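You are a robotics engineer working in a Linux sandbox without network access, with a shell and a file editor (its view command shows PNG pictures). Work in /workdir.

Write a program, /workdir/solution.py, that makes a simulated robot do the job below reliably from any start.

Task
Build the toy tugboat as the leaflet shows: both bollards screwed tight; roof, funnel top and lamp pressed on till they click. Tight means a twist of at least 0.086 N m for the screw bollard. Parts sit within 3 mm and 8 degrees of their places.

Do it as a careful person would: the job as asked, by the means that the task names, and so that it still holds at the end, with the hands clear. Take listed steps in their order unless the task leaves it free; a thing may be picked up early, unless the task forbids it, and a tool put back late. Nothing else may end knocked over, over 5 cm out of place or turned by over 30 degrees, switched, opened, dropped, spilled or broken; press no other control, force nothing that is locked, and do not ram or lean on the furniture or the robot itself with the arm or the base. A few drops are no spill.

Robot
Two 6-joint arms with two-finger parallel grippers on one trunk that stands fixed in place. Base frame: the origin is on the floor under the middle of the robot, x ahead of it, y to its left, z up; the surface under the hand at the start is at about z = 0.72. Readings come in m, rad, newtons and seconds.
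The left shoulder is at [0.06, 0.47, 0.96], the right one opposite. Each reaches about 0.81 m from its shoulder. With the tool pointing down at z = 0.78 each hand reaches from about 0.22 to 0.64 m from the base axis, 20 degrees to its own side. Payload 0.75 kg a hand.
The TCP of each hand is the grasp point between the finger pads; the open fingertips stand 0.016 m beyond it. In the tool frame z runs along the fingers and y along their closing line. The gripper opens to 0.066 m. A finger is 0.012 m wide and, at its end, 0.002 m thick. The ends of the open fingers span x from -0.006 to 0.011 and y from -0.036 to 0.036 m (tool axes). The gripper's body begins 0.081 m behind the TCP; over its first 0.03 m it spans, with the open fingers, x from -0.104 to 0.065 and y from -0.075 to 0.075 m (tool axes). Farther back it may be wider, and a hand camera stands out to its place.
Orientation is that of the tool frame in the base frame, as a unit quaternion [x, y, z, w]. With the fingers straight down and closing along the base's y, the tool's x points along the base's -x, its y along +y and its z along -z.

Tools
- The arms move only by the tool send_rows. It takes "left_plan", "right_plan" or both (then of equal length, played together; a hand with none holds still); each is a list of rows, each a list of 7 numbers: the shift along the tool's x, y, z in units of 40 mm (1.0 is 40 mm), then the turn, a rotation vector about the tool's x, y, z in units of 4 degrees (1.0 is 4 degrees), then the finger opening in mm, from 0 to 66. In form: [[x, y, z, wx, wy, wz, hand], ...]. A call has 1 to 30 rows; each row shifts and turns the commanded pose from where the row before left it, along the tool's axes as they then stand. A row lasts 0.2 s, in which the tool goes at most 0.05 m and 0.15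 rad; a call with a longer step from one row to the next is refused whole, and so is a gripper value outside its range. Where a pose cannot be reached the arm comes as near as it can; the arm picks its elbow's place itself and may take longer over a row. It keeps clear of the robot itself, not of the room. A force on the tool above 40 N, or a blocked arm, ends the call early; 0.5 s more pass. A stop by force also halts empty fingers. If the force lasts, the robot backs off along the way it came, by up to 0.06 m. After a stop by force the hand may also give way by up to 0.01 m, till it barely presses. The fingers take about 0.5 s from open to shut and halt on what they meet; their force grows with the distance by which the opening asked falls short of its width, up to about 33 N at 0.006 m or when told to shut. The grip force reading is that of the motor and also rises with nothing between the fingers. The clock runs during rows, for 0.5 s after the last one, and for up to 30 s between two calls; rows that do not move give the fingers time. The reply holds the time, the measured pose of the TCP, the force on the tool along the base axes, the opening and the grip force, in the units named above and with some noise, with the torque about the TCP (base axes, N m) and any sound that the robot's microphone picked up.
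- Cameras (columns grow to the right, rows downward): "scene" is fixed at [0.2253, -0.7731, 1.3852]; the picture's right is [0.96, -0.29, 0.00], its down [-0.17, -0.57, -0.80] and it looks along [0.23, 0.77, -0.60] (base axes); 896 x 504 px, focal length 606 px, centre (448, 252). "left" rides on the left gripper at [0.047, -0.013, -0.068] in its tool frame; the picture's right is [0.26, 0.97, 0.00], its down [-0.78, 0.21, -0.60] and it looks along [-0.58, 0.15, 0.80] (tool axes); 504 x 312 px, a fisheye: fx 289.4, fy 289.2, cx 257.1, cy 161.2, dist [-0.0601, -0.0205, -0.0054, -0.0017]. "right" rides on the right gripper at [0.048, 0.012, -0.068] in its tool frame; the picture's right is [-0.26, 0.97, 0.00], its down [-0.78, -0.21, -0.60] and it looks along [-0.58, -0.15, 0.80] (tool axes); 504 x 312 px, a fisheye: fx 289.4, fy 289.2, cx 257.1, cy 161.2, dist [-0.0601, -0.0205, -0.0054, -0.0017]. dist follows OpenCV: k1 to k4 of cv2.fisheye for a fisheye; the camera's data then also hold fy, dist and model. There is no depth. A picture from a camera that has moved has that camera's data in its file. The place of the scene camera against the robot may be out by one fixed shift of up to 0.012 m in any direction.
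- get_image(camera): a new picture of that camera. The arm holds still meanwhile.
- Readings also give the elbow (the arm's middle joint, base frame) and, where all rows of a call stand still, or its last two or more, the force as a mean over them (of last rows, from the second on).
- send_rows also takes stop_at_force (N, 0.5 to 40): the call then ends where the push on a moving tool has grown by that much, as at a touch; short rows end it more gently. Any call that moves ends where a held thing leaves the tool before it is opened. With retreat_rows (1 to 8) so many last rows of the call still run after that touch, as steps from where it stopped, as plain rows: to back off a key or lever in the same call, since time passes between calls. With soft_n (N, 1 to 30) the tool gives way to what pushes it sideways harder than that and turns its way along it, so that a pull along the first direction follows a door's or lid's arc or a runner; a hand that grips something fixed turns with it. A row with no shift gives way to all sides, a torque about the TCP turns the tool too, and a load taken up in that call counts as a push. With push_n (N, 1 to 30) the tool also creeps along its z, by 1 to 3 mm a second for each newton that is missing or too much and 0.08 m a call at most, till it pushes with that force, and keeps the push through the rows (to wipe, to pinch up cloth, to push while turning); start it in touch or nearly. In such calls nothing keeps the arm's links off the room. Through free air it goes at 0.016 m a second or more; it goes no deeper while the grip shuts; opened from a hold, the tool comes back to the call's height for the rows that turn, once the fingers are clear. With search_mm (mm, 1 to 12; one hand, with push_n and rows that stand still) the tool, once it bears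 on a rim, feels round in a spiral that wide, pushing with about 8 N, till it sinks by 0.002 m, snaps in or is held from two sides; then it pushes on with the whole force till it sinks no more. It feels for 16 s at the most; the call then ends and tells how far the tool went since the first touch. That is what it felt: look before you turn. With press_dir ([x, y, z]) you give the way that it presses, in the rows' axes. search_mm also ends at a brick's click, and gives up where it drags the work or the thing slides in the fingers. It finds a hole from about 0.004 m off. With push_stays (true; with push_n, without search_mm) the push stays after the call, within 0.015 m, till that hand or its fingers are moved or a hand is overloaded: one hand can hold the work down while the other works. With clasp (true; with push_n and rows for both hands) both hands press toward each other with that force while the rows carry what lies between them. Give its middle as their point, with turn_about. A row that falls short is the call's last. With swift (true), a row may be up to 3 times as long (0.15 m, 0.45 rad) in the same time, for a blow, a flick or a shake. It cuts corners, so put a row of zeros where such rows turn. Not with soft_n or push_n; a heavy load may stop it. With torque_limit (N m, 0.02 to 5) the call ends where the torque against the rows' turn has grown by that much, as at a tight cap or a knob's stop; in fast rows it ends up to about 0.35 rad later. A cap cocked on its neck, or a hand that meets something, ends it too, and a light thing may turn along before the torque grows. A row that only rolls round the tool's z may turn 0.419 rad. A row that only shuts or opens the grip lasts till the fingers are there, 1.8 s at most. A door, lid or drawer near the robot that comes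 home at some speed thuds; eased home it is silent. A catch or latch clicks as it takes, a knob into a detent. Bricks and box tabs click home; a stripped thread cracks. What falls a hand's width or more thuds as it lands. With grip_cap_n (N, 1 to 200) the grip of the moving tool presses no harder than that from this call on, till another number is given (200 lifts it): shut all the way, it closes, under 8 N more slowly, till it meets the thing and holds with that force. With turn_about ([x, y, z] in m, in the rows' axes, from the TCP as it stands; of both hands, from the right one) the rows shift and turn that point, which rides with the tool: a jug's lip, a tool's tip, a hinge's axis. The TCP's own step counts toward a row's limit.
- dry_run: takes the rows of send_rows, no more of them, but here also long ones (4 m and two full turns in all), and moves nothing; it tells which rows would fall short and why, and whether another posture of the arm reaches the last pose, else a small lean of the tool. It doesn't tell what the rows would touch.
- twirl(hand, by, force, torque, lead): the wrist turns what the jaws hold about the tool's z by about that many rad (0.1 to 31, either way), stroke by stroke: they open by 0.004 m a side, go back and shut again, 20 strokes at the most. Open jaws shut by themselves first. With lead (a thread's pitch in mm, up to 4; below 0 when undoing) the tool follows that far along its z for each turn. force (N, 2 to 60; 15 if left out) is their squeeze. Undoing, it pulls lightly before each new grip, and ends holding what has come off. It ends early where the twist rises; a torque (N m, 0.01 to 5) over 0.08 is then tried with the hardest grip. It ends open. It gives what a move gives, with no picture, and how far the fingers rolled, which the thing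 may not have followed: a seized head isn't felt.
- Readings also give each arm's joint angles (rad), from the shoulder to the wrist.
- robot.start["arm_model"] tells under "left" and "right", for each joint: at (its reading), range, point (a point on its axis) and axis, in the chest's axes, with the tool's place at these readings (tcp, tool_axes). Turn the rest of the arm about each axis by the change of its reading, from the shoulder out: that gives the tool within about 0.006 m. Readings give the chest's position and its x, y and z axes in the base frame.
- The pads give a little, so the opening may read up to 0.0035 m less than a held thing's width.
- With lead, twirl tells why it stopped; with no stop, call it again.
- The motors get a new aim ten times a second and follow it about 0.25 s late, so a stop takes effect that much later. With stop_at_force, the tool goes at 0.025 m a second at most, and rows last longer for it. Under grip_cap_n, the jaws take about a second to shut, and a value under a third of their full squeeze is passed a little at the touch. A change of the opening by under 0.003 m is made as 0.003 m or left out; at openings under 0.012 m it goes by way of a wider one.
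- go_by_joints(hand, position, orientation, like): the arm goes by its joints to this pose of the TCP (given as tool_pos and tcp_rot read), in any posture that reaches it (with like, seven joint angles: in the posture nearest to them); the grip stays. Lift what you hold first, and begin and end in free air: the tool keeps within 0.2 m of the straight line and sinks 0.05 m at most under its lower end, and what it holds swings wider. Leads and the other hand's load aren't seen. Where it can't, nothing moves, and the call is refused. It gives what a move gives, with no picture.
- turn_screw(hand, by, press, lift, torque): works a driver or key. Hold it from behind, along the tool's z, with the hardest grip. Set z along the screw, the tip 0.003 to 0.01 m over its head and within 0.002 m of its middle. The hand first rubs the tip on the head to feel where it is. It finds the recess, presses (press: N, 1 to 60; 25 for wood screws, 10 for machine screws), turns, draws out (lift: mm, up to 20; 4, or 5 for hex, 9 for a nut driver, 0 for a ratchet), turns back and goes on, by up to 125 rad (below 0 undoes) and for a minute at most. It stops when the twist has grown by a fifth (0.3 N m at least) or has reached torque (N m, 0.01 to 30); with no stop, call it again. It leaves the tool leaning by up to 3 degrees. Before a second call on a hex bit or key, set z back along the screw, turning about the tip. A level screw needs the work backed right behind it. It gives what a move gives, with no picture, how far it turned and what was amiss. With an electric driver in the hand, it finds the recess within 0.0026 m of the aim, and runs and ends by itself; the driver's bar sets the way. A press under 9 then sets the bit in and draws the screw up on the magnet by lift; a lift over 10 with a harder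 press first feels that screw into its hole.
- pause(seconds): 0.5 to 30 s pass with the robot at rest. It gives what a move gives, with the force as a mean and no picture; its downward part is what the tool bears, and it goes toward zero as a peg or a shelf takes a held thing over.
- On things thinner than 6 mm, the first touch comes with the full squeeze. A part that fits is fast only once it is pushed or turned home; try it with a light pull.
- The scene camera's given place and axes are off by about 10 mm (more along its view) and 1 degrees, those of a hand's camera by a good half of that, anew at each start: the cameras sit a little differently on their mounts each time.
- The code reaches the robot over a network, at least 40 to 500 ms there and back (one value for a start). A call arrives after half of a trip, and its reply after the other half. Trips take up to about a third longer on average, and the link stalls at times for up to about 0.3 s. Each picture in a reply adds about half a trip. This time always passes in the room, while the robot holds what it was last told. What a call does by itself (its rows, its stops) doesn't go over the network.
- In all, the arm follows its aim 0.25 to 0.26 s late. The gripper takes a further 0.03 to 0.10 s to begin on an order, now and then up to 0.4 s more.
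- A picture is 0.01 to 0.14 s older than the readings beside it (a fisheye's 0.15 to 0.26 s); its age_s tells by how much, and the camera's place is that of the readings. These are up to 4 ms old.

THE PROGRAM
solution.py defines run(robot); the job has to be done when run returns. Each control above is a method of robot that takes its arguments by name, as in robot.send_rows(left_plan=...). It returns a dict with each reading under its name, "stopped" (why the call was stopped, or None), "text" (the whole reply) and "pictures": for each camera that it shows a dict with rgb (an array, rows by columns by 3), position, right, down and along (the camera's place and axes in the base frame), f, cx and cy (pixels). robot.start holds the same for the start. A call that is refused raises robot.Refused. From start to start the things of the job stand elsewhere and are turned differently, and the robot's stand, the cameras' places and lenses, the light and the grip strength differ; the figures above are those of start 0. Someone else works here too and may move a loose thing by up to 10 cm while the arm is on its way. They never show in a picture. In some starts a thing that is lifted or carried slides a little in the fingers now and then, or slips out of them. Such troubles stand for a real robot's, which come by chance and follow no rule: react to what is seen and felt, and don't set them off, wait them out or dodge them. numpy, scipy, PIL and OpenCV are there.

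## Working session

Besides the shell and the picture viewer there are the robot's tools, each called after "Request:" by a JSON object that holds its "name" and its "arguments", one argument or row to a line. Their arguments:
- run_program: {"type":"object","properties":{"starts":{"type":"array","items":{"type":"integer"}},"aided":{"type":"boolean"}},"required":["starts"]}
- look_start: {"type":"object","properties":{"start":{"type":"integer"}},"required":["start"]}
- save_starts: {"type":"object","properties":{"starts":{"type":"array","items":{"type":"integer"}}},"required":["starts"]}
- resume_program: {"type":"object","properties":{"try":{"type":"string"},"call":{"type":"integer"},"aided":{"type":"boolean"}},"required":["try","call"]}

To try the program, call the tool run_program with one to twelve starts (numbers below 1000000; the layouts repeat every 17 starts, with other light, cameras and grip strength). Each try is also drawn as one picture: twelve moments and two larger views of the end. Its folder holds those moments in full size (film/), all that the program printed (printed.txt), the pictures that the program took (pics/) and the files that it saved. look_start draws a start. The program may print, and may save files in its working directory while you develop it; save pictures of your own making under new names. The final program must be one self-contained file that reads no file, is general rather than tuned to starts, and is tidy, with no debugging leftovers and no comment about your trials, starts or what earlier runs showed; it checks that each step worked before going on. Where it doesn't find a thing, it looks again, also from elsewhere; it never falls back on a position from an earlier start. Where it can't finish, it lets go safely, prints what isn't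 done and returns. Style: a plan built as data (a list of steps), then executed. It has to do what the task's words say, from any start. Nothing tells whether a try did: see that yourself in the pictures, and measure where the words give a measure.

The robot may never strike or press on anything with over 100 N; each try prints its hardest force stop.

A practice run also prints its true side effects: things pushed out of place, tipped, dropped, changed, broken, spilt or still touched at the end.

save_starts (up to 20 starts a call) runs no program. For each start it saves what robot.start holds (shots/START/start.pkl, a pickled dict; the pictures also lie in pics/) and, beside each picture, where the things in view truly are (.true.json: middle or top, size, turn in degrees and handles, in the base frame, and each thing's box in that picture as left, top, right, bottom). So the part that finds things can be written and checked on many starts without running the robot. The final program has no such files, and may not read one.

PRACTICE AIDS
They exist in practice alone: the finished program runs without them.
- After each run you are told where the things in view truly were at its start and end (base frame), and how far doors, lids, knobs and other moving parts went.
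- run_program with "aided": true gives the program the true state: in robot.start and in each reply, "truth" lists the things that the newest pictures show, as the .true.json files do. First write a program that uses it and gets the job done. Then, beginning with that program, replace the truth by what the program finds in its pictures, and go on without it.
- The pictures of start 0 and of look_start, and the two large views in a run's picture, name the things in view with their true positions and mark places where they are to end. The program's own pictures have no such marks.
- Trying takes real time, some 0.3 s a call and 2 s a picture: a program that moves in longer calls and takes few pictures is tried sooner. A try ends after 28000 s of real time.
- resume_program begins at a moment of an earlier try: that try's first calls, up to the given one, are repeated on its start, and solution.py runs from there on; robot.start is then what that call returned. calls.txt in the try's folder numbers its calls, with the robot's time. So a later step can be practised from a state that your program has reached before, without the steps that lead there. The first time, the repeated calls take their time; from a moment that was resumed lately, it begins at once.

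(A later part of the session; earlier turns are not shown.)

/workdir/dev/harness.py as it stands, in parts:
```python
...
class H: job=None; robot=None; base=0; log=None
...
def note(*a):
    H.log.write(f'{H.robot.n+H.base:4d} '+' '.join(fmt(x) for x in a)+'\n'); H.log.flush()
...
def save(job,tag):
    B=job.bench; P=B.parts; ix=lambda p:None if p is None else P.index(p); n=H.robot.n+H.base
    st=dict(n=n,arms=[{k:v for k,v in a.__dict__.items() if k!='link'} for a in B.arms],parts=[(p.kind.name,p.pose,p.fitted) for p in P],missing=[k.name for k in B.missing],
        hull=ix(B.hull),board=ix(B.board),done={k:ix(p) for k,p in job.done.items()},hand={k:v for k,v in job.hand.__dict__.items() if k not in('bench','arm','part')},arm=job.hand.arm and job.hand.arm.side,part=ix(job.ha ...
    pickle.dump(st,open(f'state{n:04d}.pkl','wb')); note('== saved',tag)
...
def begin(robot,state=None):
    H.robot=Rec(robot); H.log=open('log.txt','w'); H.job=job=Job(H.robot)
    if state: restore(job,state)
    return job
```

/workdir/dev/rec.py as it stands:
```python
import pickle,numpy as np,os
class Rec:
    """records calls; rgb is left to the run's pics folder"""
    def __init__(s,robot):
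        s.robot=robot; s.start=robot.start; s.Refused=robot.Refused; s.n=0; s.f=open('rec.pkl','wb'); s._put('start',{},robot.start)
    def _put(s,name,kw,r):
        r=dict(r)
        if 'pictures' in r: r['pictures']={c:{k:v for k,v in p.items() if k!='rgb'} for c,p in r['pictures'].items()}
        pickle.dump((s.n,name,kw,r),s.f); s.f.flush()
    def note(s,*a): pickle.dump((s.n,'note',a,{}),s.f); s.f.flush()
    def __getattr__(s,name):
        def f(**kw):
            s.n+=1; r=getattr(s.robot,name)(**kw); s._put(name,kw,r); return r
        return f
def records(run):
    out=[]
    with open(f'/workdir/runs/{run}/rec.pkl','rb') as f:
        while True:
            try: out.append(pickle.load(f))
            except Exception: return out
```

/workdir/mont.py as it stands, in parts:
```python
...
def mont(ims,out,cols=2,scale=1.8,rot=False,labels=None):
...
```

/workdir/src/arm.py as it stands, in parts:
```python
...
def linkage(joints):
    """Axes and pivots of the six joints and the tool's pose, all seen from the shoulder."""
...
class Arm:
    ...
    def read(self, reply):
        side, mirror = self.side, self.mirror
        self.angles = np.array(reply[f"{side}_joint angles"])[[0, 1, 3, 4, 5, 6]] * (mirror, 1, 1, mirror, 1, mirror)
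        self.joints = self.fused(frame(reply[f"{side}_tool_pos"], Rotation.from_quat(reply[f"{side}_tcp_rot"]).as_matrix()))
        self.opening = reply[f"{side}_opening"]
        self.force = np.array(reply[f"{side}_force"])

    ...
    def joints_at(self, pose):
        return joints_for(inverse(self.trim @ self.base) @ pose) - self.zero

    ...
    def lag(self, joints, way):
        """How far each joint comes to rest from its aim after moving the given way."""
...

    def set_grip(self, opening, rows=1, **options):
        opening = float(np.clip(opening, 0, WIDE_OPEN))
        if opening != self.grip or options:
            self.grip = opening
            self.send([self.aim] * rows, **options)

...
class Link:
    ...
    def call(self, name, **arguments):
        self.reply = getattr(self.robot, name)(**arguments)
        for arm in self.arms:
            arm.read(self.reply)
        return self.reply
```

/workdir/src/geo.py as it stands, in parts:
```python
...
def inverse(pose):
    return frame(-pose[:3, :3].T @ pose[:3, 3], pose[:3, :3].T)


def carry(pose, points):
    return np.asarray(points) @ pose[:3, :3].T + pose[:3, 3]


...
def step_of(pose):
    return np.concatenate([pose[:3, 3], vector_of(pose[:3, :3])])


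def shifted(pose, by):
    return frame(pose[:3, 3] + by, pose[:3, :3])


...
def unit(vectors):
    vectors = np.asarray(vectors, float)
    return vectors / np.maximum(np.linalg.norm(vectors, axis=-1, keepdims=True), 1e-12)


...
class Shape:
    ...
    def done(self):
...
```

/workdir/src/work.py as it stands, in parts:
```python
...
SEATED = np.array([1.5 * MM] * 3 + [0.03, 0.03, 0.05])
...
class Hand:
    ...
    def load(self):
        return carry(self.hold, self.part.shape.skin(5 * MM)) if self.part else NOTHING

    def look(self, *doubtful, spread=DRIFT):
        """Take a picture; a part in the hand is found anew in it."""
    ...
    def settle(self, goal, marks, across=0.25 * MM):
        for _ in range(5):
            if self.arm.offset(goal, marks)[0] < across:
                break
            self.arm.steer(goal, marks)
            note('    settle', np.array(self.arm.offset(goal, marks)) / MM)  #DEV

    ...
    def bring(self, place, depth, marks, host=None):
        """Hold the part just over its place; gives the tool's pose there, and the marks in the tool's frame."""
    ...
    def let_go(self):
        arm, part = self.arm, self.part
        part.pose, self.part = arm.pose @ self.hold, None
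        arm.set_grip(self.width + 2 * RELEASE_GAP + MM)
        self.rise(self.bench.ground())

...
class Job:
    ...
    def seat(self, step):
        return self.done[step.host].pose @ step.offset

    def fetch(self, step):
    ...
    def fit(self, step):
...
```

```bash
cd /workdir; cat src/scene.py
```

```text
from space import *
# ---------------------------------------------------------------- what the cameras tell

FLAT = np.array([30 * MM, 30 * MM, 1e-6, 1e-6, 1e-6, 1.0])
SLACK = np.array([0.35 * MM] * 3 + [0.002] * 3)
ARM_SPREAD = np.array([0.01] * 3 + [0.03] * 3 + [0.001] + [0.03] * 5)
KNUCKLES = {side: Shape().box((-32, 29), sorted((side * 9, side * 45)), (-81, -39), "finger").done() for side in (-1, 1)}


class Shot:
    """A picture with the joint angles at which it was taken."""

    def __init__(self, arm, picture):
        self.arm, self.picture, self.joints, self.opening = arm, picture, arm.joints.copy(), arm.opening
        self.slack, self.masks = np.eye(4), None
        self.slack = inverse(self.camera) @ arm.trim @ self.camera
        board = picture.board_colour()
        arm.board_colour = arm.board_colour if board is None else board
        picture.sort_hues(arm.board_colour)

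    @property
    def camera(self):
        return self.arm.base @ linkage(self.joints + self.arm.zero)[2] @ self.arm.mount @ self.slack

    def hand(self, shapes=FINGERS):
        tool = self.camera @ inverse(self.arm.mount)
        return [(shape, tool @ frame((0, side * self.opening / 2, 0))) for side, shape in shapes.items()]

    def sketch(self, bodies):
        """The distance and the hue of the bodies at every third pixel."""
        cells = np.stack(np.meshgrid(*(np.arange(1, size, 3) for size in self.picture.size)), -1)
        depth, _, _, hue = render(self.camera, bodies, self.picture.rays(cells.reshape(-1, 2)))
        return depth.reshape(cells.shape[:2]), hue.reshape(cells.shape[:2])

    def guard(self, held=False):
        """The pixels that the hand may cover; a held part is seen up to the very fingers."""
        if self.masks is None:
            masks = [np.isfinite(self.sketch(self.hand(shapes))[0]).repeat(3, 0).repeat(3, 1) for shapes in (KNUCKLES, FINGERS)]
            self.masks = [cv2.dilate(mask.astype(np.uint8), np.ones((9, 9))) > 0 for mask in (masks[0] | masks[1], masks[0])]
        return self.masks[held]

    def shows(self, point):
        seen = carry(inverse(self.camera), point)
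        pixel = self.picture.project(seen)
        return seen[2] > 0 and self.picture.holds(pixel, 8) and not self.guard()[int(pixel[1]), int(pixel[0])]

    def edges(self, parts, wanted, reach, spacing=3.0, held=False):
        bodies = [(part.shape, part.pose) for part in parts] + self.hand()
        found = expected_edges(self.picture, self.camera, bodies, [parts.index(part) for part in wanted], spacing, self.guard(held))
        return [(part, match_edges(self.picture, edges, reach)) for part, edges in zip(wanted, found) if len(edges.depth)]


def in_frame(terms, pose, target):
    """Turn derivatives by a motion in the frame `pose` into those by a motion in the frame `target`."""
    local = inverse(target) @ pose
    shift = terms[:, :3] @ local[:3, :3].T
    return np.hstack([shift, terms[:, 3:] @ local[:3, :3].T + cross(local[:3, 3], shift)])


def find_mount(arm, shots):
    """Work out how the camera sits on the hand from the outlines of the fingers."""
    shifts = (np.array(list(np.ndindex(15, 15, 19))) - (7, 7, 9)) * (2, 2, 2.5) * MM
    score, arm.mount = np.zeros(len(shifts)), arm.nominal_mount

    def outlines(shot):
        fingers = [(shape, frame((0, side * shot.opening / 2, 0))) for side, shape in FINGERS.items()]
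        found = expected_edges(shot.picture, arm.mount, fingers, (0, 1), 3.0)
        return [(inverse(arm.mount) @ pose, edges.only(edges.border)) for (_, pose), edges in zip(fingers, found)]

    for shot in shots:
        grey = np.log(shot.picture.soft.max(2) + 5)
        bright = cv2.GaussianBlur(np.clip(grey, *np.percentile(grey, (20, 50))), (0, 0), 1.5)
        for _, edges in outlines(shot):
            edges = edges.only((edges.points[:, 2] > -0.025) & (np.arange(len(edges.depth)) % 2 == 0))
            for way in (-1, 1):
                points = shot.picture.rays(edges.pixels + way * 6 * edges.normals) * edges.depth[:, None]
                cell = np.clip(shot.picture.project(points - shifts[:, None]).astype(int), 0, shot.picture.size - 1)
                score += way * bright[cell[..., 1], cell[..., 0]] @ np.sign(edges.step[:, 0])
    arm.mount = arm.nominal_mount @ frame(shifts[score.argmax()])
    prior = np.diag(np.repeat([0.01, 0.015], 3) ** -2.0)
    for reach in (12, 8, 6, 4, 3, 2, 2):
        normal, pull, fits = prior.copy(), prior @ step_of(inverse(arm.nominal_mount) @ arm.mount), []
        for shot in shots:
            for local, edges in outlines(shot):
                miss, slope, weight = edge_terms(shot.picture, local, match_edges(shot.picture, edges, reach), max(0.6, 0.35 * reach))
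                slope = -in_frame(slope, local, np.eye(4))
                normal, pull = normal + slope.T @ (slope * weight[:, None]), pull + slope.T @ (weight * miss)
                fits.extend((np.abs(miss) < 0.8) & (weight > 0))
        arm.mount = arm.mount @ nudge(-np.linalg.solve(normal, pull))
    return np.mean(fits)


def calibrate(shots, parts, loose, reaches):
    """Adjust the arms, the pictures and the loose parts together till the parts' edges fit all pictures."""
    arms = list(dict.fromkeys(shot.arm for shot in shots))
    places, size = {}, 0
    for thing, count in [(arm, 12) for arm in arms] + [(thing, 6) for thing in shots + loose]:
        places[thing], size = np.arange(size, size + count), size + count
    for reach in reaches:
        found = [(shot, part, edges) for shot in shots for part, edges in shot.edges(parts, parts, reach, 4.0 + reach / 4)]
        for scale in (max(0.8, 0.6 * reach), max(0.6, 0.3 * reach)):
            spread, pull = np.zeros(size), np.zeros(size)
            for arm in arms:
                spread[places[arm]], pull[places[arm]] = ARM_SPREAD, np.append(step_of(inverse(arm.shoulder) @ arm.base), arm.zero)
            for shot in shots:
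                spread[places[shot]], pull[places[shot]] = SLACK * max(1, reach / 6), step_of(shot.slack)
            for part in loose:
                spread[places[part]] = FLAT * (0.2, 0.2, 1, 1, 1, 0.2)
            normal, pull, chains, fits = np.diag(spread ** -2), pull / spread ** 2, {}, {shot: [0] for shot in shots}
            for shot in shots:
                axes, pivots, _ = linkage(shot.joints + shot.arm.zero)
                joints = np.hstack([cross(pivots, axes), axes])
                chains[shot] = shot.camera, np.vstack([np.eye(6), joints]).T
            for shot, part, edges in found:
                camera, chain = chains[shot]
                miss, slope, weight = edge_terms(shot.picture, inverse(camera) @ part.pose, edges, scale)
                terms = [-in_frame(slope, part.pose, shot.arm.base) @ chain, -in_frame(slope, part.pose, camera)]
                index = [places[shot.arm], places[shot]]
                if part in loose:
                    terms.append(in_frame(slope, part.pose, frame(part.pose[:3, 3])))
                    index.append(places[part])
                terms, index, weight = np.hstack(terms), np.concatenate(index), weight / max(1, reach / 3) ** 2
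                normal[np.ix_(index, index)] += terms.T @ (terms * weight[:, None])
                pull[index] += terms.T @ (weight * miss)
                fits[shot].extend((np.abs(miss) < 0.8) & (weight > 0))
            step = -np.linalg.solve(normal, pull)
            for arm in arms:
                arm.base, arm.zero = arm.base @ nudge(step[places[arm][:6]]), arm.zero + step[places[arm][6:]]
            for shot in shots:
                shot.slack = shot.slack @ nudge(step[places[shot]])
            for part in loose:
                part.pose = frame(part.pose[:3, 3] + step[places[part][:3]], rot_of(step[places[part][3:]]) @ part.pose[:3, :3])
    return np.array([np.mean(fits[shot]) for shot in shots])


def fit(shots, parts, moving, spread, reaches, about=None, held=False):
    """Move some parts as one body till their edges fit the pictures; gives the share of edges that do, and their number."""
    about = frame(moving[0].middle) if about is None else about
    first, total, fits = [part.pose for part in moving], np.zeros(6), []
    for reach in reaches:
        found = [(shot, shot.camera, part, edges) for shot in shots for part, edges in shot.edges(parts, moving, reach, 2.0, held)]
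        for scale in (max(0.8, 0.6 * reach), max(0.7, 0.4 * reach), max(0.6, 0.25 * reach)):
            normal, pull, fits = np.diag(spread ** -2.0), total / spread ** 2, []
            doubt = max(1, reach / 2) * max(1, sum(len(entry[3].depth) for entry in found) / 300)
            for shot, camera, part, edges in found:
                miss, slope, weight = edge_terms(shot.picture, inverse(camera) @ part.pose, edges, scale)
                slope, weight = in_frame(slope, part.pose, shifted(about, about[:3, :3] @ total[:3])), weight / doubt
                normal, pull = normal + slope.T @ (slope * weight[:, None]), pull + slope.T @ (weight * miss)
                fits.extend((np.abs(miss) < 0.9) & (weight > 0))
            total = total - np.linalg.solve(normal, pull)
            for part, pose in zip(moving, first):
                part.pose = about @ nudge(total) @ inverse(about) @ pose
    return np.sum(fits) / (len(fits) + 5), len(fits)


def register(shot, parts, known, spread, reaches):
    """Move the camera of a picture till the edges of the known parts fit it."""
    poses, camera = [part.pose for part in known], shot.camera
    quality = fit([shot], parts, known, spread, reaches, camera)
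    shot.slack = shot.slack @ inverse(camera) @ poses[0] @ inverse(known[0].pose) @ camera
    for part, pose in zip(known, poses):
        part.pose = pose
    return quality


def align(shot, parts):
    """Turn the camera of a picture till the colours of known parts roughly fall where they show."""
    _, hue = shot.sketch([(part.shape, part.pose) for part in parts])
    hue = np.where(cv2.dilate((hue >= 0).astype(np.uint8), np.ones((13, 13))) > 0, np.maximum(hue, HUE_OF["teal"]), -1)
    row, column = np.nonzero((hue >= 0) & ~shot.guard()[1::3, 1::3])
    row, column = (index[::len(index) // 1200 + 1] for index in (row, column))
    if len(row) < 200:
        return
    rays, best = shot.picture.rays(np.column_stack([column, row]) * 3 + 1), np.zeros(3)
    for step, count in ((0.03, 9), (0.01, 7)):
        turns = best + (np.array(list(np.ndindex(count, count, count))) - count // 2) * step
        pixels = shot.picture.project(rays @ Rotation.from_rotvec(turns).as_matrix())
        cell = np.clip(pixels.astype(int), 0, shot.picture.size - 1)
        odds = shot.picture.odds[cell[..., 1] // 2, cell[..., 0] // 2, hue[row, column]]
        seen = shot.picture.holds(pixels) & ~shot.guard()[cell[..., 1], cell[..., 0]]
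        best = turns[((odds * seen).sum(1) / (seen.sum(1) + 30) - 300 * (turns ** 2).sum(1)).argmax()]
    shot.slack = shot.slack @ frame(rot=rot_of(best))


class Layers:
    """What the pictures show at a few heights over a patch of the table, leaving out the parts that are known."""

    LEVELS = np.array([4, 11, 19, 32]) * MM
    patterns = {}

    def __init__(self, shots, parts, low, high, cell, floor=TABLE_TOP):
        self.low, self.cell = np.array(low), cell
        cells = tuple(((np.array(high) - low) / cell).astype(int))
        self.floor = height_map(parts, self.low, cells, cell, floor)
        flat = self.low + np.stack(np.meshgrid(*map(np.arange, cells), indexing="ij"), -1) * cell
        points = np.concatenate([np.dstack([flat, self.floor + level]).reshape(-1, 3) for level in self.LEVELS]).astype(np.float32)
        total, weight = np.zeros((len(points), len(HUES)), np.float32), np.zeros((len(points), 1), np.float32)
        for shot in shots:
            seen = carry(inverse(shot.camera).astype(np.float32), points)
            reach = np.linalg.norm(seen, axis=1)
            index = np.flatnonzero((seen[:, 2] > 0.55 * reach) & (reach < 0.55))
            pixels = shot.picture.project(seen[index])
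            inside = shot.picture.holds(pixels)
            index, pixels = index[inside], pixels[inside]
            column, row = (pixels + 0.5).astype(int).T
            depth, hue = shot.sketch([(part.shape, part.pose) for part in parts])
            known = cv2.dilate((hue[..., None] == np.arange(len(HUES))).astype(np.uint8), np.ones((3, 3)))
            known[..., HUE_OF["teal"]] = 0
            known[..., HUE_OF["steel"]] = known[..., HUE_OF["white"]] = known[..., HUE_OF["steel"]] | known[..., HUE_OF["white"]]
            share = ((depth[row // 3, column // 3] > reach[index]) & ~shot.guard()[row, column]) * (0.2 / reach[index]) ** 3
            total[index] += shot.picture.hues(pixels) * (1 - known[row // 3, column // 3]) * (share[:, None] / 255).astype(np.float32)
            weight[index, 0] += share
        self.odds = ((total @ ALIKE + 0.02 * 0.3) / (weight + 0.02)).reshape(len(self.LEVELS), *cells, -1)
        self.seen = weight.reshape(len(self.LEVELS), *cells)[0]

    def pattern(self, kind, rest):
        """How a part shows in the layers when it is seen from all round: a zero-mean mask for each level and hue."""
        key = kind, rest, self.cell
        if key not in self.patterns:
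            corners = carry(kind.rests[rest], kind.shape.vertices)
            middle = (corners.min(0) + corners.max(0)) / 2 * (1, 1, 0)
            pose, half = shifted(kind.rests[rest], -middle), int((np.hypot(*(corners - middle).T[:2]).max() + 0.01) / self.cell)
            flat = (np.array(list(np.ndindex(2 * half + 1, 2 * half + 1))) - half) * self.cell
            masks = {}
            for k, height in enumerate(self.LEVELS[self.LEVELS < max(corners[:, 2].max() + MM, 0.005)]):
                points, shares = np.column_stack([flat, np.full(len(flat), height)]), np.zeros((len(flat), len(HUES)))
                for eye in [0.25 * UP] + [rot_z(turn * np.pi / 4) @ (0.13, 0, 0.22) for turn in range(8)]:
                    hue = render(frame(eye), [(kind.shape, pose)], unit(points - eye))[3]
                    shares += (hue[:, None] == np.arange(len(HUES))) / 9
                for hue in np.flatnonzero(shares.max(0) > 0.3):
                    mask = shares[:, hue].reshape(2 * half + 1, -1).astype(np.float32)
                    near = cv2.dilate((shares.sum(1) > 0.4).reshape(mask.shape).astype(np.uint8),
                                      cv2.getStructuringElement(cv2.MORPH_ELLIPSE, (2 * int(0.008 / self.cell) + 1,) * 2)) > 0
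                    masks[k, hue] = (mask - mask[near].mean()) * near
            scale = sum((mask ** 2).sum() for mask in masks.values())
            self.patterns[key] = pose, {which: mask / scale for which, mask in masks.items()}, half
        return self.patterns[key]

    def guesses(self, kind, rest, count):
        """The likeliest poses of a part that lies in a given way, with their scores."""
        pose, masks, half = self.pattern(kind, rest)
        on_end = abs(kind.rests[rest][2, 2]) > 0.9
        period = 360 // kind.repeats if on_end else 360
        yaws = np.arange(0, period, 15 if half * self.cell < 0.05 else 7.5 if half * self.cell < 0.1 else 5)
        best, which = np.full(self.floor.shape, -1, np.float32), np.zeros(self.floor.shape)
        for yaw in yaws:
            spin = cv2.getRotationMatrix2D((half, half), yaw, 1)
            score = sum(cv2.filter2D(self.odds[level, ..., hue], -1, cv2.warpAffine(mask, spin, mask.shape))
                        for (level, hue), mask in masks.items())
            which[score > best], best = yaw, np.maximum(best, score)
        found = []
        for _ in range(count):
            cell = np.unravel_index(best.argmax(), best.shape)
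            around = tuple(slice(max(k - half // 2, 0), k + half // 2 + 1) for k in cell)
            place = (*(self.low + np.array(cell) * self.cell), np.percentile(self.floor[around], 60))
            found.append((float(best[cell]), frame(place, rot_z(np.radians(which[cell]))) @ pose))
            best[around] = -1
        return found


def nearest(shots, point, count):
    return sorted((shot for shot in shots if shot.shows(point)), key=lambda shot: np.linalg.norm(shot.camera[:3, 3] - point))[:count]


def around(parts, part):
    """The parts that may hide or back a part, and the part itself."""
    return [other for other in parts if other is not part and
            np.linalg.norm(other.middle - part.middle) < other.shape.radius + part.shape.radius + 0.08] + [part]


def agreement(shots, parts, part):
    """How well the pictures show the part's colours where it should show."""
    odds, bodies = [], [(other.shape, other.pose) for other in parts]
    for shot in shots:
        corners = shot.picture.project(carry(inverse(shot.camera) @ part.pose, part.shape.vertices))
        low, high = np.maximum(corners.min(0), 0), np.minimum(corners.max(0), shot.picture.size - 1)
        pixels = low + np.array(list(np.ndindex(22, 22))) / 21 * np.maximum(high - low, 0)
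        pixels = pixels[shot.picture.holds(pixels)]
        _, owner, _, hue = render(shot.camera, bodies + shot.hand(), shot.picture.rays(pixels))
        mine = (owner == parts.index(part)) & (hue >= 0)
        shown = shot.picture.hues(pixels[mine]) @ ALIKE / 255
        odds.extend(shown[np.arange(mine.sum()), hue[mine]])
    return np.sum(odds) / (len(odds) + 10)
```

```bash
cd /workdir/dev; ls ../runs; cat > t28.py <<'E'
import pickle,numpy as np
np.set_printoptions(precision=1,formatter={'float':lambda v:f'{v:5.1f}'},linewidth=200)
import glob
D=pickle.load(open(glob.glob('/workdir/runs/013*/D.pkl')[0],'rb'))
for tag,aims,j,m,j2 in D:
    if tag in('stair4','stair3'): print(tag,'dq',(j2-j)*1e3,'lag',(j2-aims[-1])*1e3)
E
python3 t28.py
```

```text
002_start0
003_start16
004_start16
005_start16
006_start3
007_start3
007_start8
008_start3
008_start8
010_start4
011_start0
011_start1
011_start10
011_start11
011_start12
011_start15
011_start2
011_start5
011_start6
011_start7
012_start2
013_start2
stair4 dq [ -0.1   0.4  -0.7  -0.0  -0.3  -0.1] lag [  5.0  10.7  18.2  -3.0   0.1  -6.4]
stair4 dq [ -0.2   0.2  -0.6   0.1  -0.3   0.2] lag [  4.8  10.9  17.5  -3.0  -2.2  -6.1]
stair4 dq [  0.1   0.1   0.2   0.0  -2.2   0.9] lag [  4.9  11.1  17.7  -3.0  -6.4  -5.2]
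stair4 dq [ -0.0   0.3  -1.1   3.5  11.3   1.5] lag [  4.9  11.3  16.6   0.5   2.9  -3.7]
stair4 dq [ -0.1   1.0  -1.2  -0.0   0.2  -0.1] lag [  4.8  12.4  15.4   0.5   1.1  -3.8]
stair4 dq [ -0.1  -0.0  -0.3  -0.0   0.0  -0.1] lag [  4.6  12.3  15.2   0.5  -0.8  -3.9]
stair4 dq [ -0.6   0.2  -0.1   1.2  -0.5  -0.7] lag [  4.0  12.5  15.0   1.7  -3.4  -4.6]
stair4 dq [  0.3   1.4  -5.2  -3.0  11.7  -0.4] lag [  4.3  13.9   9.8  -1.3   6.3  -4.9]
stair4 dq [ -0.1   0.1  -0.2  -0.0  -0.1  -0.1] lag [  4.2  14.1   9.6  -1.3   4.2  -5.0]
stair4 dq [ -0.2   0.1  -0.2   0.2  -0.1   1.0] lag [  4.0  14.2   9.4  -1.1   2.2  -4.0]
stair4 dq [ -0.1   0.1  -0.2  -0.0  -0.1  -0.1] lag [  3.9  14.3   9.2  -1.2   0.1  -4.1]
stair4 dq [ -0.3   0.4   1.6  -2.7   1.6   2.1] lag [  3.6  14.7  10.8  -3.8  -0.4  -2.0]
stair4 dq [ -0.0  -0.1   0.4  -0.2   0.6   1.2] lag [  3.5  14.6  11.2  -4.0  -1.7  -0.9]
stair4 dq [ -0.1   0.1  -0.3  -0.0   0.8  -0.0] lag [  3.4  14.7  10.9  -4.1  -3.0  -0.9]
stair4 dq [ -0.1   0.1  -0.2  -0.0  -0.1  -0.1] lag [  3.3  14.9  10.7  -4.1  -5.0  -1.0]
stair4 dq [  0.1  -0.2   0.3   3.0  12.1  -0.9] lag [  3.3  14.6  10.9  -1.0   5.0  -1.8]
stair4 dq [  0.2   0.4  -0.7  -0.6   0.1   1.7] lag [  3.5  15.1  10.2  -1.7   3.1  -0.2]
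stair4 dq [ -0.1   0.1  -0.2  -0.0  -0.1  -0.1] lag [  3.4  15.2  10.0  -1.7   1.1  -0.2]
stair4 dq [ -0.1  -0.2   0.2  -0.0   0.1  -0.1] lag [  3.3  15.0  10.2  -1.7   3.2  -0.3]
stair4 dq [ -0.1   0.1  -0.2  -0.0  -0.1  -0.1] lag [  3.1  15.2  10.0  -1.7   5.1  -0.4]
stair4 dq [ -0.0  -0.2  -0.0   0.0   0.1   0.0] lag [  3.1  15.0  10.0  -1.7   7.2  -0.4]
stair4 dq [ -0.1   0.1  -0.2  -0.0  -0.1  -0.1] lag [  3.0  15.2   9.8  -1.8   9.1  -0.4]
stair4 dq [ -0.8  -0.1  -0.2   1.5  -7.0  -0.9] lag [  2.2  15.1   9.6  -0.3   4.1  -1.3]
stair4 dq [ -0.1   0.3  -0.6   0.2   0.7   1.0] lag [  2.1  15.4   9.0  -0.0   6.8  -0.3]
stair4 dq [ -0.2   0.1  -0.2   0.2  -0.1  -0.2] lag [  1.9  15.5   8.8   0.2   8.7  -0.5]
stair4 dq [ -0.0   0.3  -0.5  -0.0  -0.2  -0.0] lag [  1.9  15.8   8.3   0.2  10.6  -0.5]
stair4 dq [  0.2   0.6  -0.7  -0.8 -12.4  -0.5] lag [  2.1  16.4   7.6  -0.6   0.1  -1.0]
stair4 dq [  0.0  -0.1   0.5  -0.6  -1.7   0.1] lag [  2.2  16.3   8.0  -1.1   0.4  -0.9]
stair4 dq [ -0.1  -0.0   0.3  -0.0  -0.0  -0.1] lag [  2.1  16.3   8.3  -1.2   2.4  -1.0]
stair4 dq [  0.2   0.1  -1.6  -0.9   4.7   0.3] lag [  2.2  16.4   6.7  -2.0   9.2  -0.7]
stair4 dq [ -0.1   0.0  -3.7  -0.0   2.9   0.0] lag [  2.2  16.5   3.0  -2.0  14.1  -0.6]
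stair4 dq [ -0.6  -0.2  -0.3   1.4 -11.3  -1.4] lag [  1.5  16.2   2.7  -0.6   4.8  -2.1]
stair4 dq [  0.0   0.2   0.0   0.0  -0.1  -0.0] lag [  1.5  16.4   2.8  -0.6   6.7  -2.1]
stair4 dq [  0.2   0.0   0.3  -0.7  -0.4   1.3] lag [  1.8  16.4   3.0  -1.4   8.3  -0.8]
stair4 dq [ -0.1   0.0  -0.1   0.4  -1.4  -0.2] lag [  1.6  16.4   3.0  -0.9   8.9  -0.9]
stair4 dq [  0.0   0.3  -0.3  -0.4   0.7   0.1] lag [  1.6  16.7   2.7  -1.4  11.6  -0.8]
stair3 dq [  0.0   0.0   0.0   0.0   0.0   0.0] lag [  1.6  16.7   2.7  -3.4  11.6  -0.8]
stair3 dq [ -0.1   0.1  -0.2  -0.0  -0.1  -0.1] lag [  1.5  16.8   2.5  -5.4  11.5  -0.9]
stair3 dq [  0.1   0.2  -0.2   0.0  -0.1   0.1] lag [  1.6  17.0   2.3  -7.4  11.4  -0.8]
stair3 dq [  0.1  -0.2   0.9   6.0   1.0   0.8] lag [  1.7  16.8   3.2  -3.3  12.4  -0.0]
stair3 dq [ -0.0   0.3  -0.6  -0.0   0.7   0.0] lag [  1.7  17.1   2.6  -5.3  13.1   0.0]
stair3 dq [ -0.1   0.7  -1.5   0.3   1.9   0.4] lag [  1.6  17.8   1.1  -7.0  15.0   0.4]
stair3 dq [ -0.2   0.6  -1.7  12.1  -7.7  -4.7] lag [  1.4  18.4  -0.6   3.1   7.3  -4.3]
stair3 dq [ -0.2  -0.2   0.7   0.8  -1.0  -0.4] lag [  1.2  18.2   0.1   2.0   6.3  -4.7]
stair3 dq [ -0.1  -0.1   0.6  -0.0  -0.4  -0.1] lag [  1.1  18.1   0.7  -0.0   6.0  -4.8]
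stair3 dq [  0.0   0.3   0.1   0.0  -0.2  -0.0] lag [  1.1  18.4   0.8  -2.0   5.8  -4.8]
stair3 dq [ -0.3   0.9   1.0   1.2  -1.6   0.7] lag [  0.7  19.3   1.8  -2.8   4.1  -4.1]
stair3 dq [  0.2  -0.3   0.3   5.8   0.4  -0.8] lag [  0.9  19.0   2.2   1.0   4.5  -4.9]
stair3 dq [  0.1  -0.6   2.4  -0.7  -2.0   1.2] lag [  1.0  18.4   4.6  -1.8   2.5  -3.7]
stair3 dq [ -0.1  -0.1   0.5   0.2   0.1  -0.1] lag [  0.9  18.3   5.1  -3.5   2.5  -3.9]
stair3 dq [ -0.2   0.5   2.7   0.5  -0.5  -0.3] lag [  0.8  18.8   7.8  -5.0   2.0  -4.1]
stair3 dq [  0.1  -0.1   0.5  -0.4   0.1   1.0] lag [  0.9  18.7   8.3  -7.4   2.1  -3.1]
stair3 dq [ -0.8   0.3  -0.6   5.3   2.9  -0.5] lag [  0.1  19.0   7.7  -4.1   5.0  -3.6]
stair3 dq [ -0.3  -0.1   0.4   1.0   1.0  -0.3] lag [ -0.2  18.9   8.1  -5.1   6.1  -3.9]
stair3 dq [  0.0   0.0   0.0   0.0   0.0   0.0] lag [ -0.2  18.9   8.1  -3.1   6.1  -3.9]
stair3 dq [ -0.1   0.3  -0.5   0.2  -0.2   1.0] lag [ -0.3  19.2   7.6  -0.9   5.9  -2.9]
stair3 dq [  0.0   0.0  -0.2  -0.0   1.0   0.0] lag [ -0.3  19.2   7.4   1.1   6.9  -2.9]
stair3 dq [ -0.1  -0.0  -0.3  -0.0   0.0  -0.1] lag [ -0.4  19.2   7.1   3.1   7.0  -2.9]
stair3 dq [  0.5   0.6  -0.2  -6.8   0.2   0.3] lag [  0.2  19.8   7.0  -1.7   7.2  -2.6]
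stair3 dq [ -0.3  -0.3   0.8   0.5  -1.4   0.1] lag [ -0.1  19.5   7.8   0.8   5.7  -2.5]
stair3 dq [  0.0   0.0   0.0   0.0   0.0   0.0] lag [ -0.1  19.5   7.8   2.8   5.7  -2.5]
stair3 dq [  0.0   0.0   0.0   0.0   0.0   0.0] lag [ -0.1  19.5   7.8   4.8   5.7  -2.5]
stair3 dq [ -0.1   0.1  -0.2  -0.0  -0.1  -0.1] lag [ -0.2  19.6   7.6   6.8   5.7  -2.6]
stair3 dq [  0.7  -0.4  -0.5  -6.8  -0.4   0.5] lag [  0.5  19.2   7.0   2.0   5.2  -2.1]
stair3 dq [ -0.1  -0.0   0.3  -0.0  -0.0  -0.1] lag [  0.4  19.2   7.3   4.0   5.2  -2.1]
stair3 dq [  0.0   0.0   0.0   0.0   0.0   0.0] lag [  0.4  19.2   7.3   6.0   5.2  -2.1]
stair3 dq [ -0.3  -0.0  -0.3  -4.5  -1.8  -0.2] lag [  0.1  19.1   7.0   3.5   3.4  -2.4]
stair3 dq [  0.0   0.2   0.0   0.0  -0.1  -0.0] lag [  0.1  19.3   7.0   5.5   3.3  -2.4]
stair3 dq [ -0.4   0.3   0.3  -4.7  -2.5  -0.4] lag [ -0.3  19.6   7.4   2.8   0.8  -2.8]
stair3 dq [  0.1  -0.2   0.2  -0.9   0.1   0.4] lag [ -0.1  19.4   7.6   4.0   0.9  -2.4]
stair3 dq [  0.0   0.2   0.0   0.0  -0.1  -0.0] lag [ -0.1  19.6   7.6   6.0   0.8  -2.4]
stair3 dq [ -0.0  -0.9   1.6  -4.5  -1.3   0.7] lag [ -0.1  18.7   9.2   3.5  -0.5  -1.7]
```

```bash
cd /workdir; python3 - <<'E'
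s=open('src/arm.py').read()
s=s.replace('''    def set_grip(self, opening''','''    def press(self, force, rows=3, **options):
        """Let the robot push straight down with some force; afterwards its aim is only roughly known."""
        lower = self.joints_at(shifted(self.pose, -UP * 2 * MM))
        down = unit(step_of(inverse(linkage(self.joints)[2]) @ linkage(lower)[2])[:3])
        reply = self.link.call("send_rows", **{f"{self.side}_plan": [[0.0] * 6 + [self.grip / MM]] * rows},
                               push_n=force, press_dir=down.tolist(), **options)
        self.aim, self.way, self.in_step = self.joints - self.lag(self.joints, np.zeros(6)), np.zeros(6), False
        return reply

    def set_grip(self, opening''')
open('src/arm.py','w').write(s)
E
cat > solution.py <<'E'
import sys; sys.path[:0]=['/workdir/src','/workdir/dev']
from harness import *
def run(robot):
    job=begin(robot,'/workdir/runs/012_start2/state0056.pkl'); B=job.bench; h=job.hand; job.done['hull']=B.hull
    for step,off in zip(STEPS[:2],((2.5,0,0),(-2,2,0))):
        job.fetch(step); part=h.part
        goal,marks=h.bring(lambda: job.seat(step),step.depth,step.marks,job.done[step.host])
        g=shifted(goal,np.array(off)*MM)
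        h.settle(g,marks,0.5*MM); h.lower(g,marks,step.depth+1.5*MM); h.settle(g,marks,0.5*MM)
        note('before',(carry(h.arm.pose,marks)-carry(goal,marks)).mean(0)/MM)
        t=H.job.link.reply['clock']
        r=h.arm.press(5,search_mm=5)
        note('after',(carry(h.arm.pose,marks)-carry(goal,marks)).mean(0)/MM,r['clock']-t,r['stopped'],{k:v for k,v in r.items() if not k.startswith(('left','right','chest','pictures','text','truth'))})
        note(r['text'])
        h.look()
        h.let_go(); seat=job.seat(step)@h.twin; part.pose=seat
        shot=h.look(part); q=fit([shot],B.parts,[part],SEATED,(8,5,3,2)); note('seated',q,step_of(inverse(seat)@part.pose),shot)
        part.pose,part.fitted,job.done[step.name]=job.seat(step),True,part
        save(job,step.name)
E
sed -n 50,62p runs/012_start2/calls.txt | cut -c1-200
```

```text
50 66.2 s get_image
51 69.8 s send_rows
52 70.0 s get_image
53 72.3 s send_rows
54 72.4 s get_image
55 74.7 s send_rows
56 74.7 s get_image
57 88.1 s send_rows
58 88.1 s get_image
59 89.9 s send_rows
60 90.7 s send_rows
61 91.5 s send_rows
62 92.3 s send_rows
```

Request:
{"name": "resume_program", "arguments": {
  "try": "012_start2",
  "call": 56,
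  "aided": true
}}

```text
start 2: the program ran to its end; ended at 163 s after 59 calls; force stops 0; side effects: tg ballast is still touched; picture: runs/014_start2/film.png
truly, at the start (base frame, m): ballast weight middle [0.56, 0.228, 0.738], turned -50.0 degrees; ballast weight middle [0.505, 0.298, 0.738], turned 143.0 degrees; toy tug deck middle [0.305, 0.085, 0.737], turned -89.0 degrees; toy tug cabin middle [0.534, -0.188, 0.771], turned -126.0 degrees; wheelhouse middle [0.564, -0.022, 0.746], turned -97.0 degrees; red funnel ring middle [0.464, -0.098, 0.735], turned 79.0 degrees; white funnel ring middle [0.377, -0.206, 0.735], turned -84.0 degrees; red funnel ring middle [0.297, -0.239, 0.735], turned -114.0 degrees; toy mast middle [0.275, -0.142, 0.761], turned -83.0 degrees; pennant middle [0.232, -0.257, 0.737], turned 94.0 degrees; life ring middle [0.512, 0.426, 0.733], turned 161.0 degrees; toy barrel middle [0.427, 0.288, 0.742], turned -32.0 degrees; life ring middle [0.261, 0.328, 0.733], turned -161.0 degrees; toy barrel middle [0.443, 0.333, 0.742], turned 110.0 degrees; paddle wheel middle [0.342, 0.297, 0.751], turned 179.0 degrees; screw bollard middle [0.335, 0.426, 0.738], turned 132.0 degrees
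truly, at the end (base frame, m): ballast weight middle [0.456, 0.058, 0.762], turned -4.0 degrees; ballast weight middle [0.46, 0.119, 0.756], turned 180.0 degrees; toy tug deck middle [0.305, 0.085, 0.737], turned -89.0 degrees; toy tug cabin middle [0.534, -0.188, 0.771], turned -126.0 degrees; red funnel ring middle [0.464, -0.098, 0.735], turned 79.0 degrees; white funnel ring middle [0.377, -0.206, 0.735], turned -84.0 degrees; red funnel ring middle [0.297, -0.239, 0.735], turned -114.0 degrees; toy mast middle [0.275, -0.142, 0.761], turned -83.0 degrees; pennant middle [0.232, -0.257, 0.737], turned 94.0 degrees; life ring middle [0.512, 0.426, 0.733], turned 161.0 degrees; toy barrel middle [0.427, 0.288, 0.742], turned -32.0 degrees; life ring middle [0.261, 0.328, 0.733], turned -161.0 degrees; toy barrel middle [0.443, 0.333, 0.742], turned 110.0 degrees; paddle wheel middle [0.342, 0.297, 0.751], turned 179.0 degrees; screw bollard middle [0.335, 0.426, 0.738], turned 132.0 degrees; screw bollard middle [0.326, 0.362, 0.738], turned -93.0 degrees
```

```bash
cd /workdir; cut -c1-900 runs/014_start2/log.txt
```

```text
  56 aft ballast weight left tilt 0.00 toll 0.43 
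  58   look 0.75/604 trim [1.7 -1.6 0.0 0.3 0.5 -0.1] part 0.72/176 [0.3 -0.0 0.0 -0.0 0.0 -0.3] o0058
  60     settle [0.6 14.9]
  61     lower 10.00 [2.0 5.6] owed 0.63 F [-2.1 0.1 0.8]
  62     lower 5.56 [1.9 1.4] owed 2.03 F [-0.7 -0.4 1.5]
  63     lower 1.40 [1.9 -0.8] owed 1.25 F [-0.9 1.4 1.0]
  64     settle [2.2 -1.0]
  65     settle [1.8 -0.9]
  66     settle [0.7 -1.5]
  67     settle [0.5 -1.3]
  68   gripped 27.30 27.70 [1.7 -1.8]
  71   look 0.81/1437 trim [0.3 -0.2 -0.6 0.0 -0.1 0.2] held 0.29/226 [-0.3 -0.2 1.6 0.3 -0.6 -0.3] o0071
  73   look 0.76/1359 trim [0.3 -0.1 -0.1 0.0 -0.2 0.2] held 0.36/221 [-2.6 0.1 0.9 0.3 -4.4 0.3] o0073
  73   host 0.75/1327 [0.0 0.0 0.0 -0.0 0.0 0.0]
  74     settle [2.2 5.9]
  75     settle [1.5 5.9]
  76     settle [2.2 5.9]
  77     settle [1.1 5.9]
  78     settle [0.5 6.1]
  78 before [2.1 -0.2 6.1]
  79 after [8.8 0.8 -0.2] 10.20 stopped in row 3 (left hand): it sank and bears again, or is held from two sides; the commanded pose is now the measured one {'stopped': 'stopped in row 3 (left hand): it sank and bears again, or is held from two sides; the commanded pose is now the measured one', 'clock': 109.8, 'the left tool went since the first touch': [0.0061, 0.0012, -0.0059], 'stopped in row 3 (left hand)': 'it sank and bears again, or is held from two sides; the commanded pose is now the measured one'}
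  79 clock: 109.8
left_tool_pos: [0.4654, 0.1154, 0.7749]
left_tcp_rot: [0.022, 1.0, -0.02, -0.003]
left_force: [-1.1, 0.5, 4.7]
left_mean force: [-0.38, 0.65, 4.83]
left_ft_torque: [-0.08, -0.04, -0.05]
left_opening: 0.0273
left_grip_force: 33.0
left_joint angles: [0.705, 0.864, 0.0, 1.175, 0.038, 1.086, 0.644]
left_elbow: [0.2633, 0.2971, 1.1102]
right_tool_pos: [0.3311, -0.4711, 1.0043]
right_tcp_rot: [0.003, 1.0, 0.001, 0.004]
right_force: [-0.1, 0.2, -1.6]
right_mean force: [0.26, 0.01, -0.12]
right_ft_torque: [0.03, 0.03, 0.0]
right_opening: 0.0659
right_grip_force: 0.1
right_joint angles: [-0.005, -0.278, 0.0, 2.053, 0.002, 1.358, -0.002]
right_elbow: [0.0351, -0.4701, 1.2651]
left joints allow a turn about the tool's z of: [3.665, -2.269]
the left tool went since the first touch: [0.0061, 0.0012, -0.0059]
chest position: [-0.0, -0.0001, 0.9599]
chest axes: [[1.0, 0.0, 0.0001], [0.0, 1.0, 0.0], [-0.0001, 0.0, 1.0]]
stopped in row 3 (left hand): it sank and bears again, or is held from two sides; the commanded pose is now the measured one
  80   look 0.78/1311 trim [0.5 -0.4 -0.5 0.1 -0.0 0.1] held 0.28/179 [0.0 0.2 0.8 0.1 0.9 0.2] o0080
  83 seated 0.88/155 [0.2 -0.7 0.1 -0.0 0.5 -0.2] o0083
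  83 == saved aft ballast weight
  83 fore ballast weight left tilt 5.00 toll 0.47 
  86   look 0.63/414 trim [-0.2 -0.8 -1.0 0.3 0.1 0.1] part 0.70/179 [0.1 0.2 -0.0 0.0 0.0 -0.1] o0086
  88     settle [1.8 11.2]
  89     settle [0.4 11.0]
  90     lower 10.00 [1.1 3.8] owed 2.85 F [0.5 0.3 0.5]
  91     lower 1.65 [2.3 0.1] owed 0.81 F [-1.2 1.2 0.3]
  92     settle [1.4 -1.8]
  93     settle [1.2 -1.6]
  94     settle [1.0 -1.9]
  95     settle [1.9 -2.1]
  96     settle [1.0 -1.7]
  97   gripped 27.30 27.70 [1.8 -1.6]
 100   look 0.71/1436 trim [0.0 -0.6 -0.8 0.2 -0.1 0.1] held 0.57/229 [0.3 -0.1 2.5 0.0 -2.3 0.0] o0100
 102   look 0.69/1242 trim [0.1 -0.6 -0.8 0.2 -0.1 0.1] held 0.69/226 [-0.6 0.2 1.0 0.1 -0.7 0.0] o0102
 102   host 0.71/1126 [0.1 -0.0 -0.0 0.0 0.0 0.0]
 103     settle [2.2 5.1]
 104     settle [1.6 5.1]
 105     settle [2.3 5.2]
 106     settle [1.0 5.3]
 107     settle [1.0 5.2]
 108     settle [0.9 5.2]
 109     settle [1.9 4.7]
 110     settle [0.3 4.7]
 110 before [-1.7 2.0 4.7]
 111 after [-4.1 1.7 2.0] 17.40 None {'stopped': None, 'clock': 160.1, 'the left tool went since the first touch': [-0.0023, 0.0, -0.0029]}
 111 clock: 160.1
left_tool_pos: [0.4582, 0.0514, 0.7783]
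left_tcp_rot: [0.033, 0.999, -0.023, 0.012]
left_force: [-0.5, -1.5, 5.7]
left_mean force: [0.84, -1.68, 4.92]
left_ft_torque: [0.08, 0.14, 0.1]
left_opening: 0.0273
left_grip_force: 32.8
left_joint angles: [0.805, 0.993, 0.0, 0.904, 0.017, 1.196, 0.73]
left_elbow: [0.2569, 0.2659, 1.074]
right_tool_pos: [0.331, -0.4712, 1.0047]
right_tcp_rot: [0.003, 1.0, 0.001, 0.005]
right_force: [-0.1, 0.5, 0.3]
right_mean force: [0.06, 0.13, 0.03]
right_ft_torque: [-0.01, 0.04, -0.02]
right_opening: 0.0659
right_grip_force: 0.2
right_joint angles: [-0.005, -0.278, 0.0, 2.053, 0.002, 1.358, -0.002]
right_elbow: [0.0351, -0.4701, 1.2651]
left joints allow a turn about the tool's z of: [3.665, -2.269]
the left tool went since the first touch: [-0.0023, 0.0, -0.0029]
chest position: [-0.0, -0.0002, 0.9599]
chest axes: [[1.0, 0.0, 0.0001], [0.0, 1.0, 0.0001], [-0.0001, -0.0001, 1.0]]
 112   look 0.59/1092 trim [-0.3 -1.6 0.1 0.3 0.0 0.1] held 0.66/227 [-0.8 0.1 -0.0 -0.0 9.2 -0.0] o0112
 115 seated 0.35/135 [1.8 -1.6 -1.8 4.3 1.5 5.1] o0115
 115 == saved fore ballast weight
```

```bash
cd /workdir; cat mont.py; python3 -c "
import cv2
from mont import mont
mont([cv2.imread(f'runs/014_start2/o{n:04d}.jpg') for n in (73,80,83,102,112,115)],3)"; grep -i hull runs/014_start2/*.txt | head -3 | cut -c1-300; ls runs/014_start2
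```

```text
import cv2,numpy as np,sys
def mont(ims,out,cols=2,scale=1.8,rot=False,labels=None):
    L=[]
    for i,im in enumerate(ims):
        if isinstance(im,str): im=cv2.imread(im)
        if rot: im=im[::-1,::-1]
        im=cv2.resize(np.ascontiguousarray(im),None,fx=scale,fy=scale,interpolation=cv2.INTER_CUBIC)
        if labels: cv2.putText(im,str(labels[i]),(4,16),0,0.55,(0,255,255),1,cv2.LINE_AA)
        L.append(im)
    h=max(i.shape[0] for i in L); w=max(i.shape[1] for i in L)
    L=[np.pad(i,((0,h-i.shape[0]),(0,w-i.shape[1]),(0,0))) for i in L]
    while len(L)%cols: L.append(L[0]*0)
    cv2.imwrite(out,np.vstack([np.hstack(L[k:k+cols]) for k in range(0,len(L),cols)]))
if __name__=='__main__':
    import os
    mont(sys.argv[4:],sys.argv[1],int(sys.argv[2]),float(sys.argv[3]),labels=[os.path.basename(p) for p in sys.argv[4:]])
calls.txt
film
film.png
log.txt
o0058.jpg
o0058.pkl
o0071.jpg
o0071.pkl
o0073.jpg
o0073.pkl
o0080.jpg
o0080.pkl
o0083.jpg
o0083.pkl
o0086.jpg
o0086.pkl
o0100.jpg
o0100.pkl
o0102.jpg
o0102.pkl
o0112.jpg
o0112.pkl
o0115.jpg
o0115.pkl
pics
printed.txt
rec.pkl
solution.py
state0083.pkl
state0115.pklTraceback (most recent call last):
  File "<string>", line 4, in <module>
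    mont([cv2.imread(f'runs/014_start2/o{n:04d}.jpg') for n in (73,80,83,102,112,115)],3)
    ~~~~^^^^^^^^^^^^^^^^^^^^^^^^^^^^^^^^^^^^^^^^^^^^^^^^^^^^^^^^^^^^^^^^^^^^^^^^^^^^^^^^^
  File "/workdir/mont.py", line 13, in mont
    cv2.imwrite(out,np.vstack([np.hstack(L[k:k+cols]) for k in range(0,len(L),cols)]))
    ~~~~~~~~~~~^^^^^^^^^^^^^^^^^^^^^^^^^^^^^^^^^^^^^^^^^^^^^^^^^^^^^^^^^^^^^^^^^^^^^^^
cv2.error: OpenCV(4.12.0) :-1: error: (-5:Bad argument) in function 'imwrite'
> Overload resolution failed:
>  - Expected 'filename' to be a str or path-like object
>  - Expected 'filename' to be a str or path-like object
```

View /workdir/v/a.png

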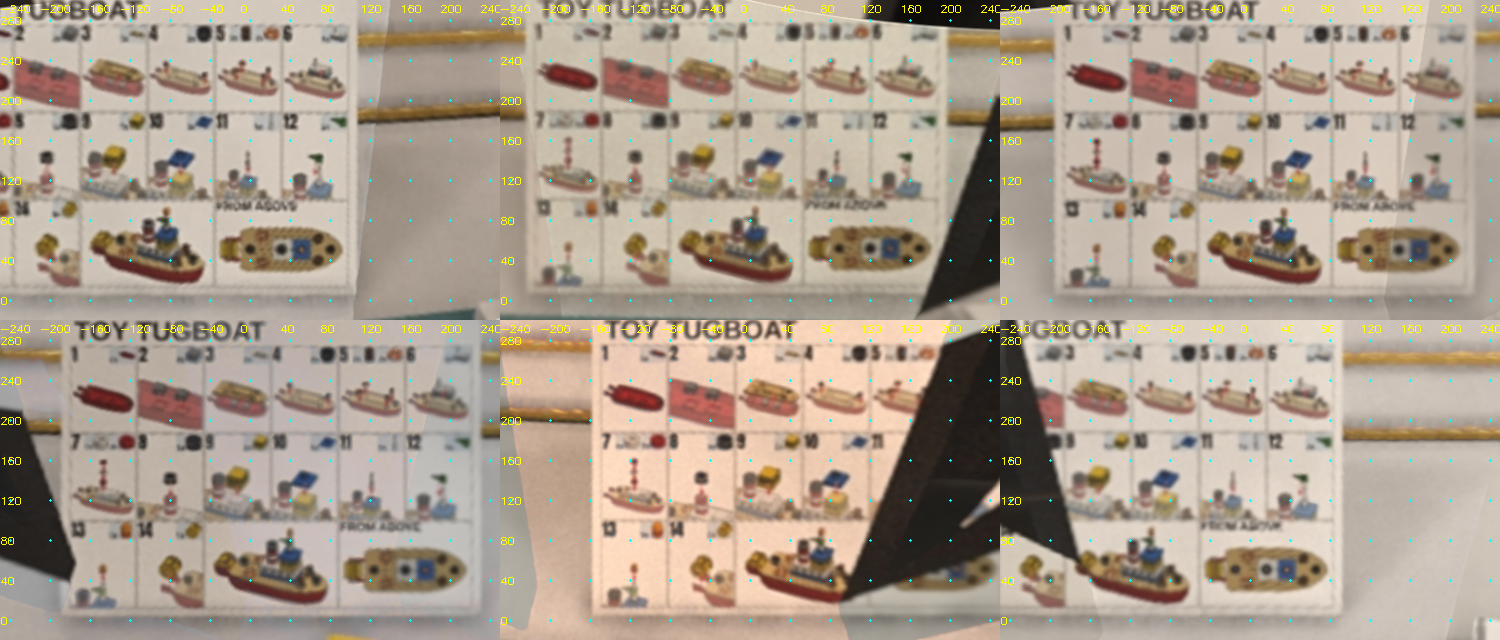

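```bash
cd /workdir; cat > m.sh <<'E'
#!/bin/bash
# m.sh RUN cols scale n...
r=$(ls -d /workdir/runs/$1* | head -1); c=$2; s=$3; shift 3; f=""; for n in "$@"; do f="$f $r/o$(printf %04d $n).jpg"; done
python3 /workdir/mont.py /workdir/v/a.png $c $s $f
E
chmod +x m.sh; python3 -c "import cv2;print(cv2.imread('runs/014_start2/o0073.jpg').shape)"; ./m.sh 014 3 0.55 73 80 83 102 112 115
```

```text
(624, 1008, 3)
```

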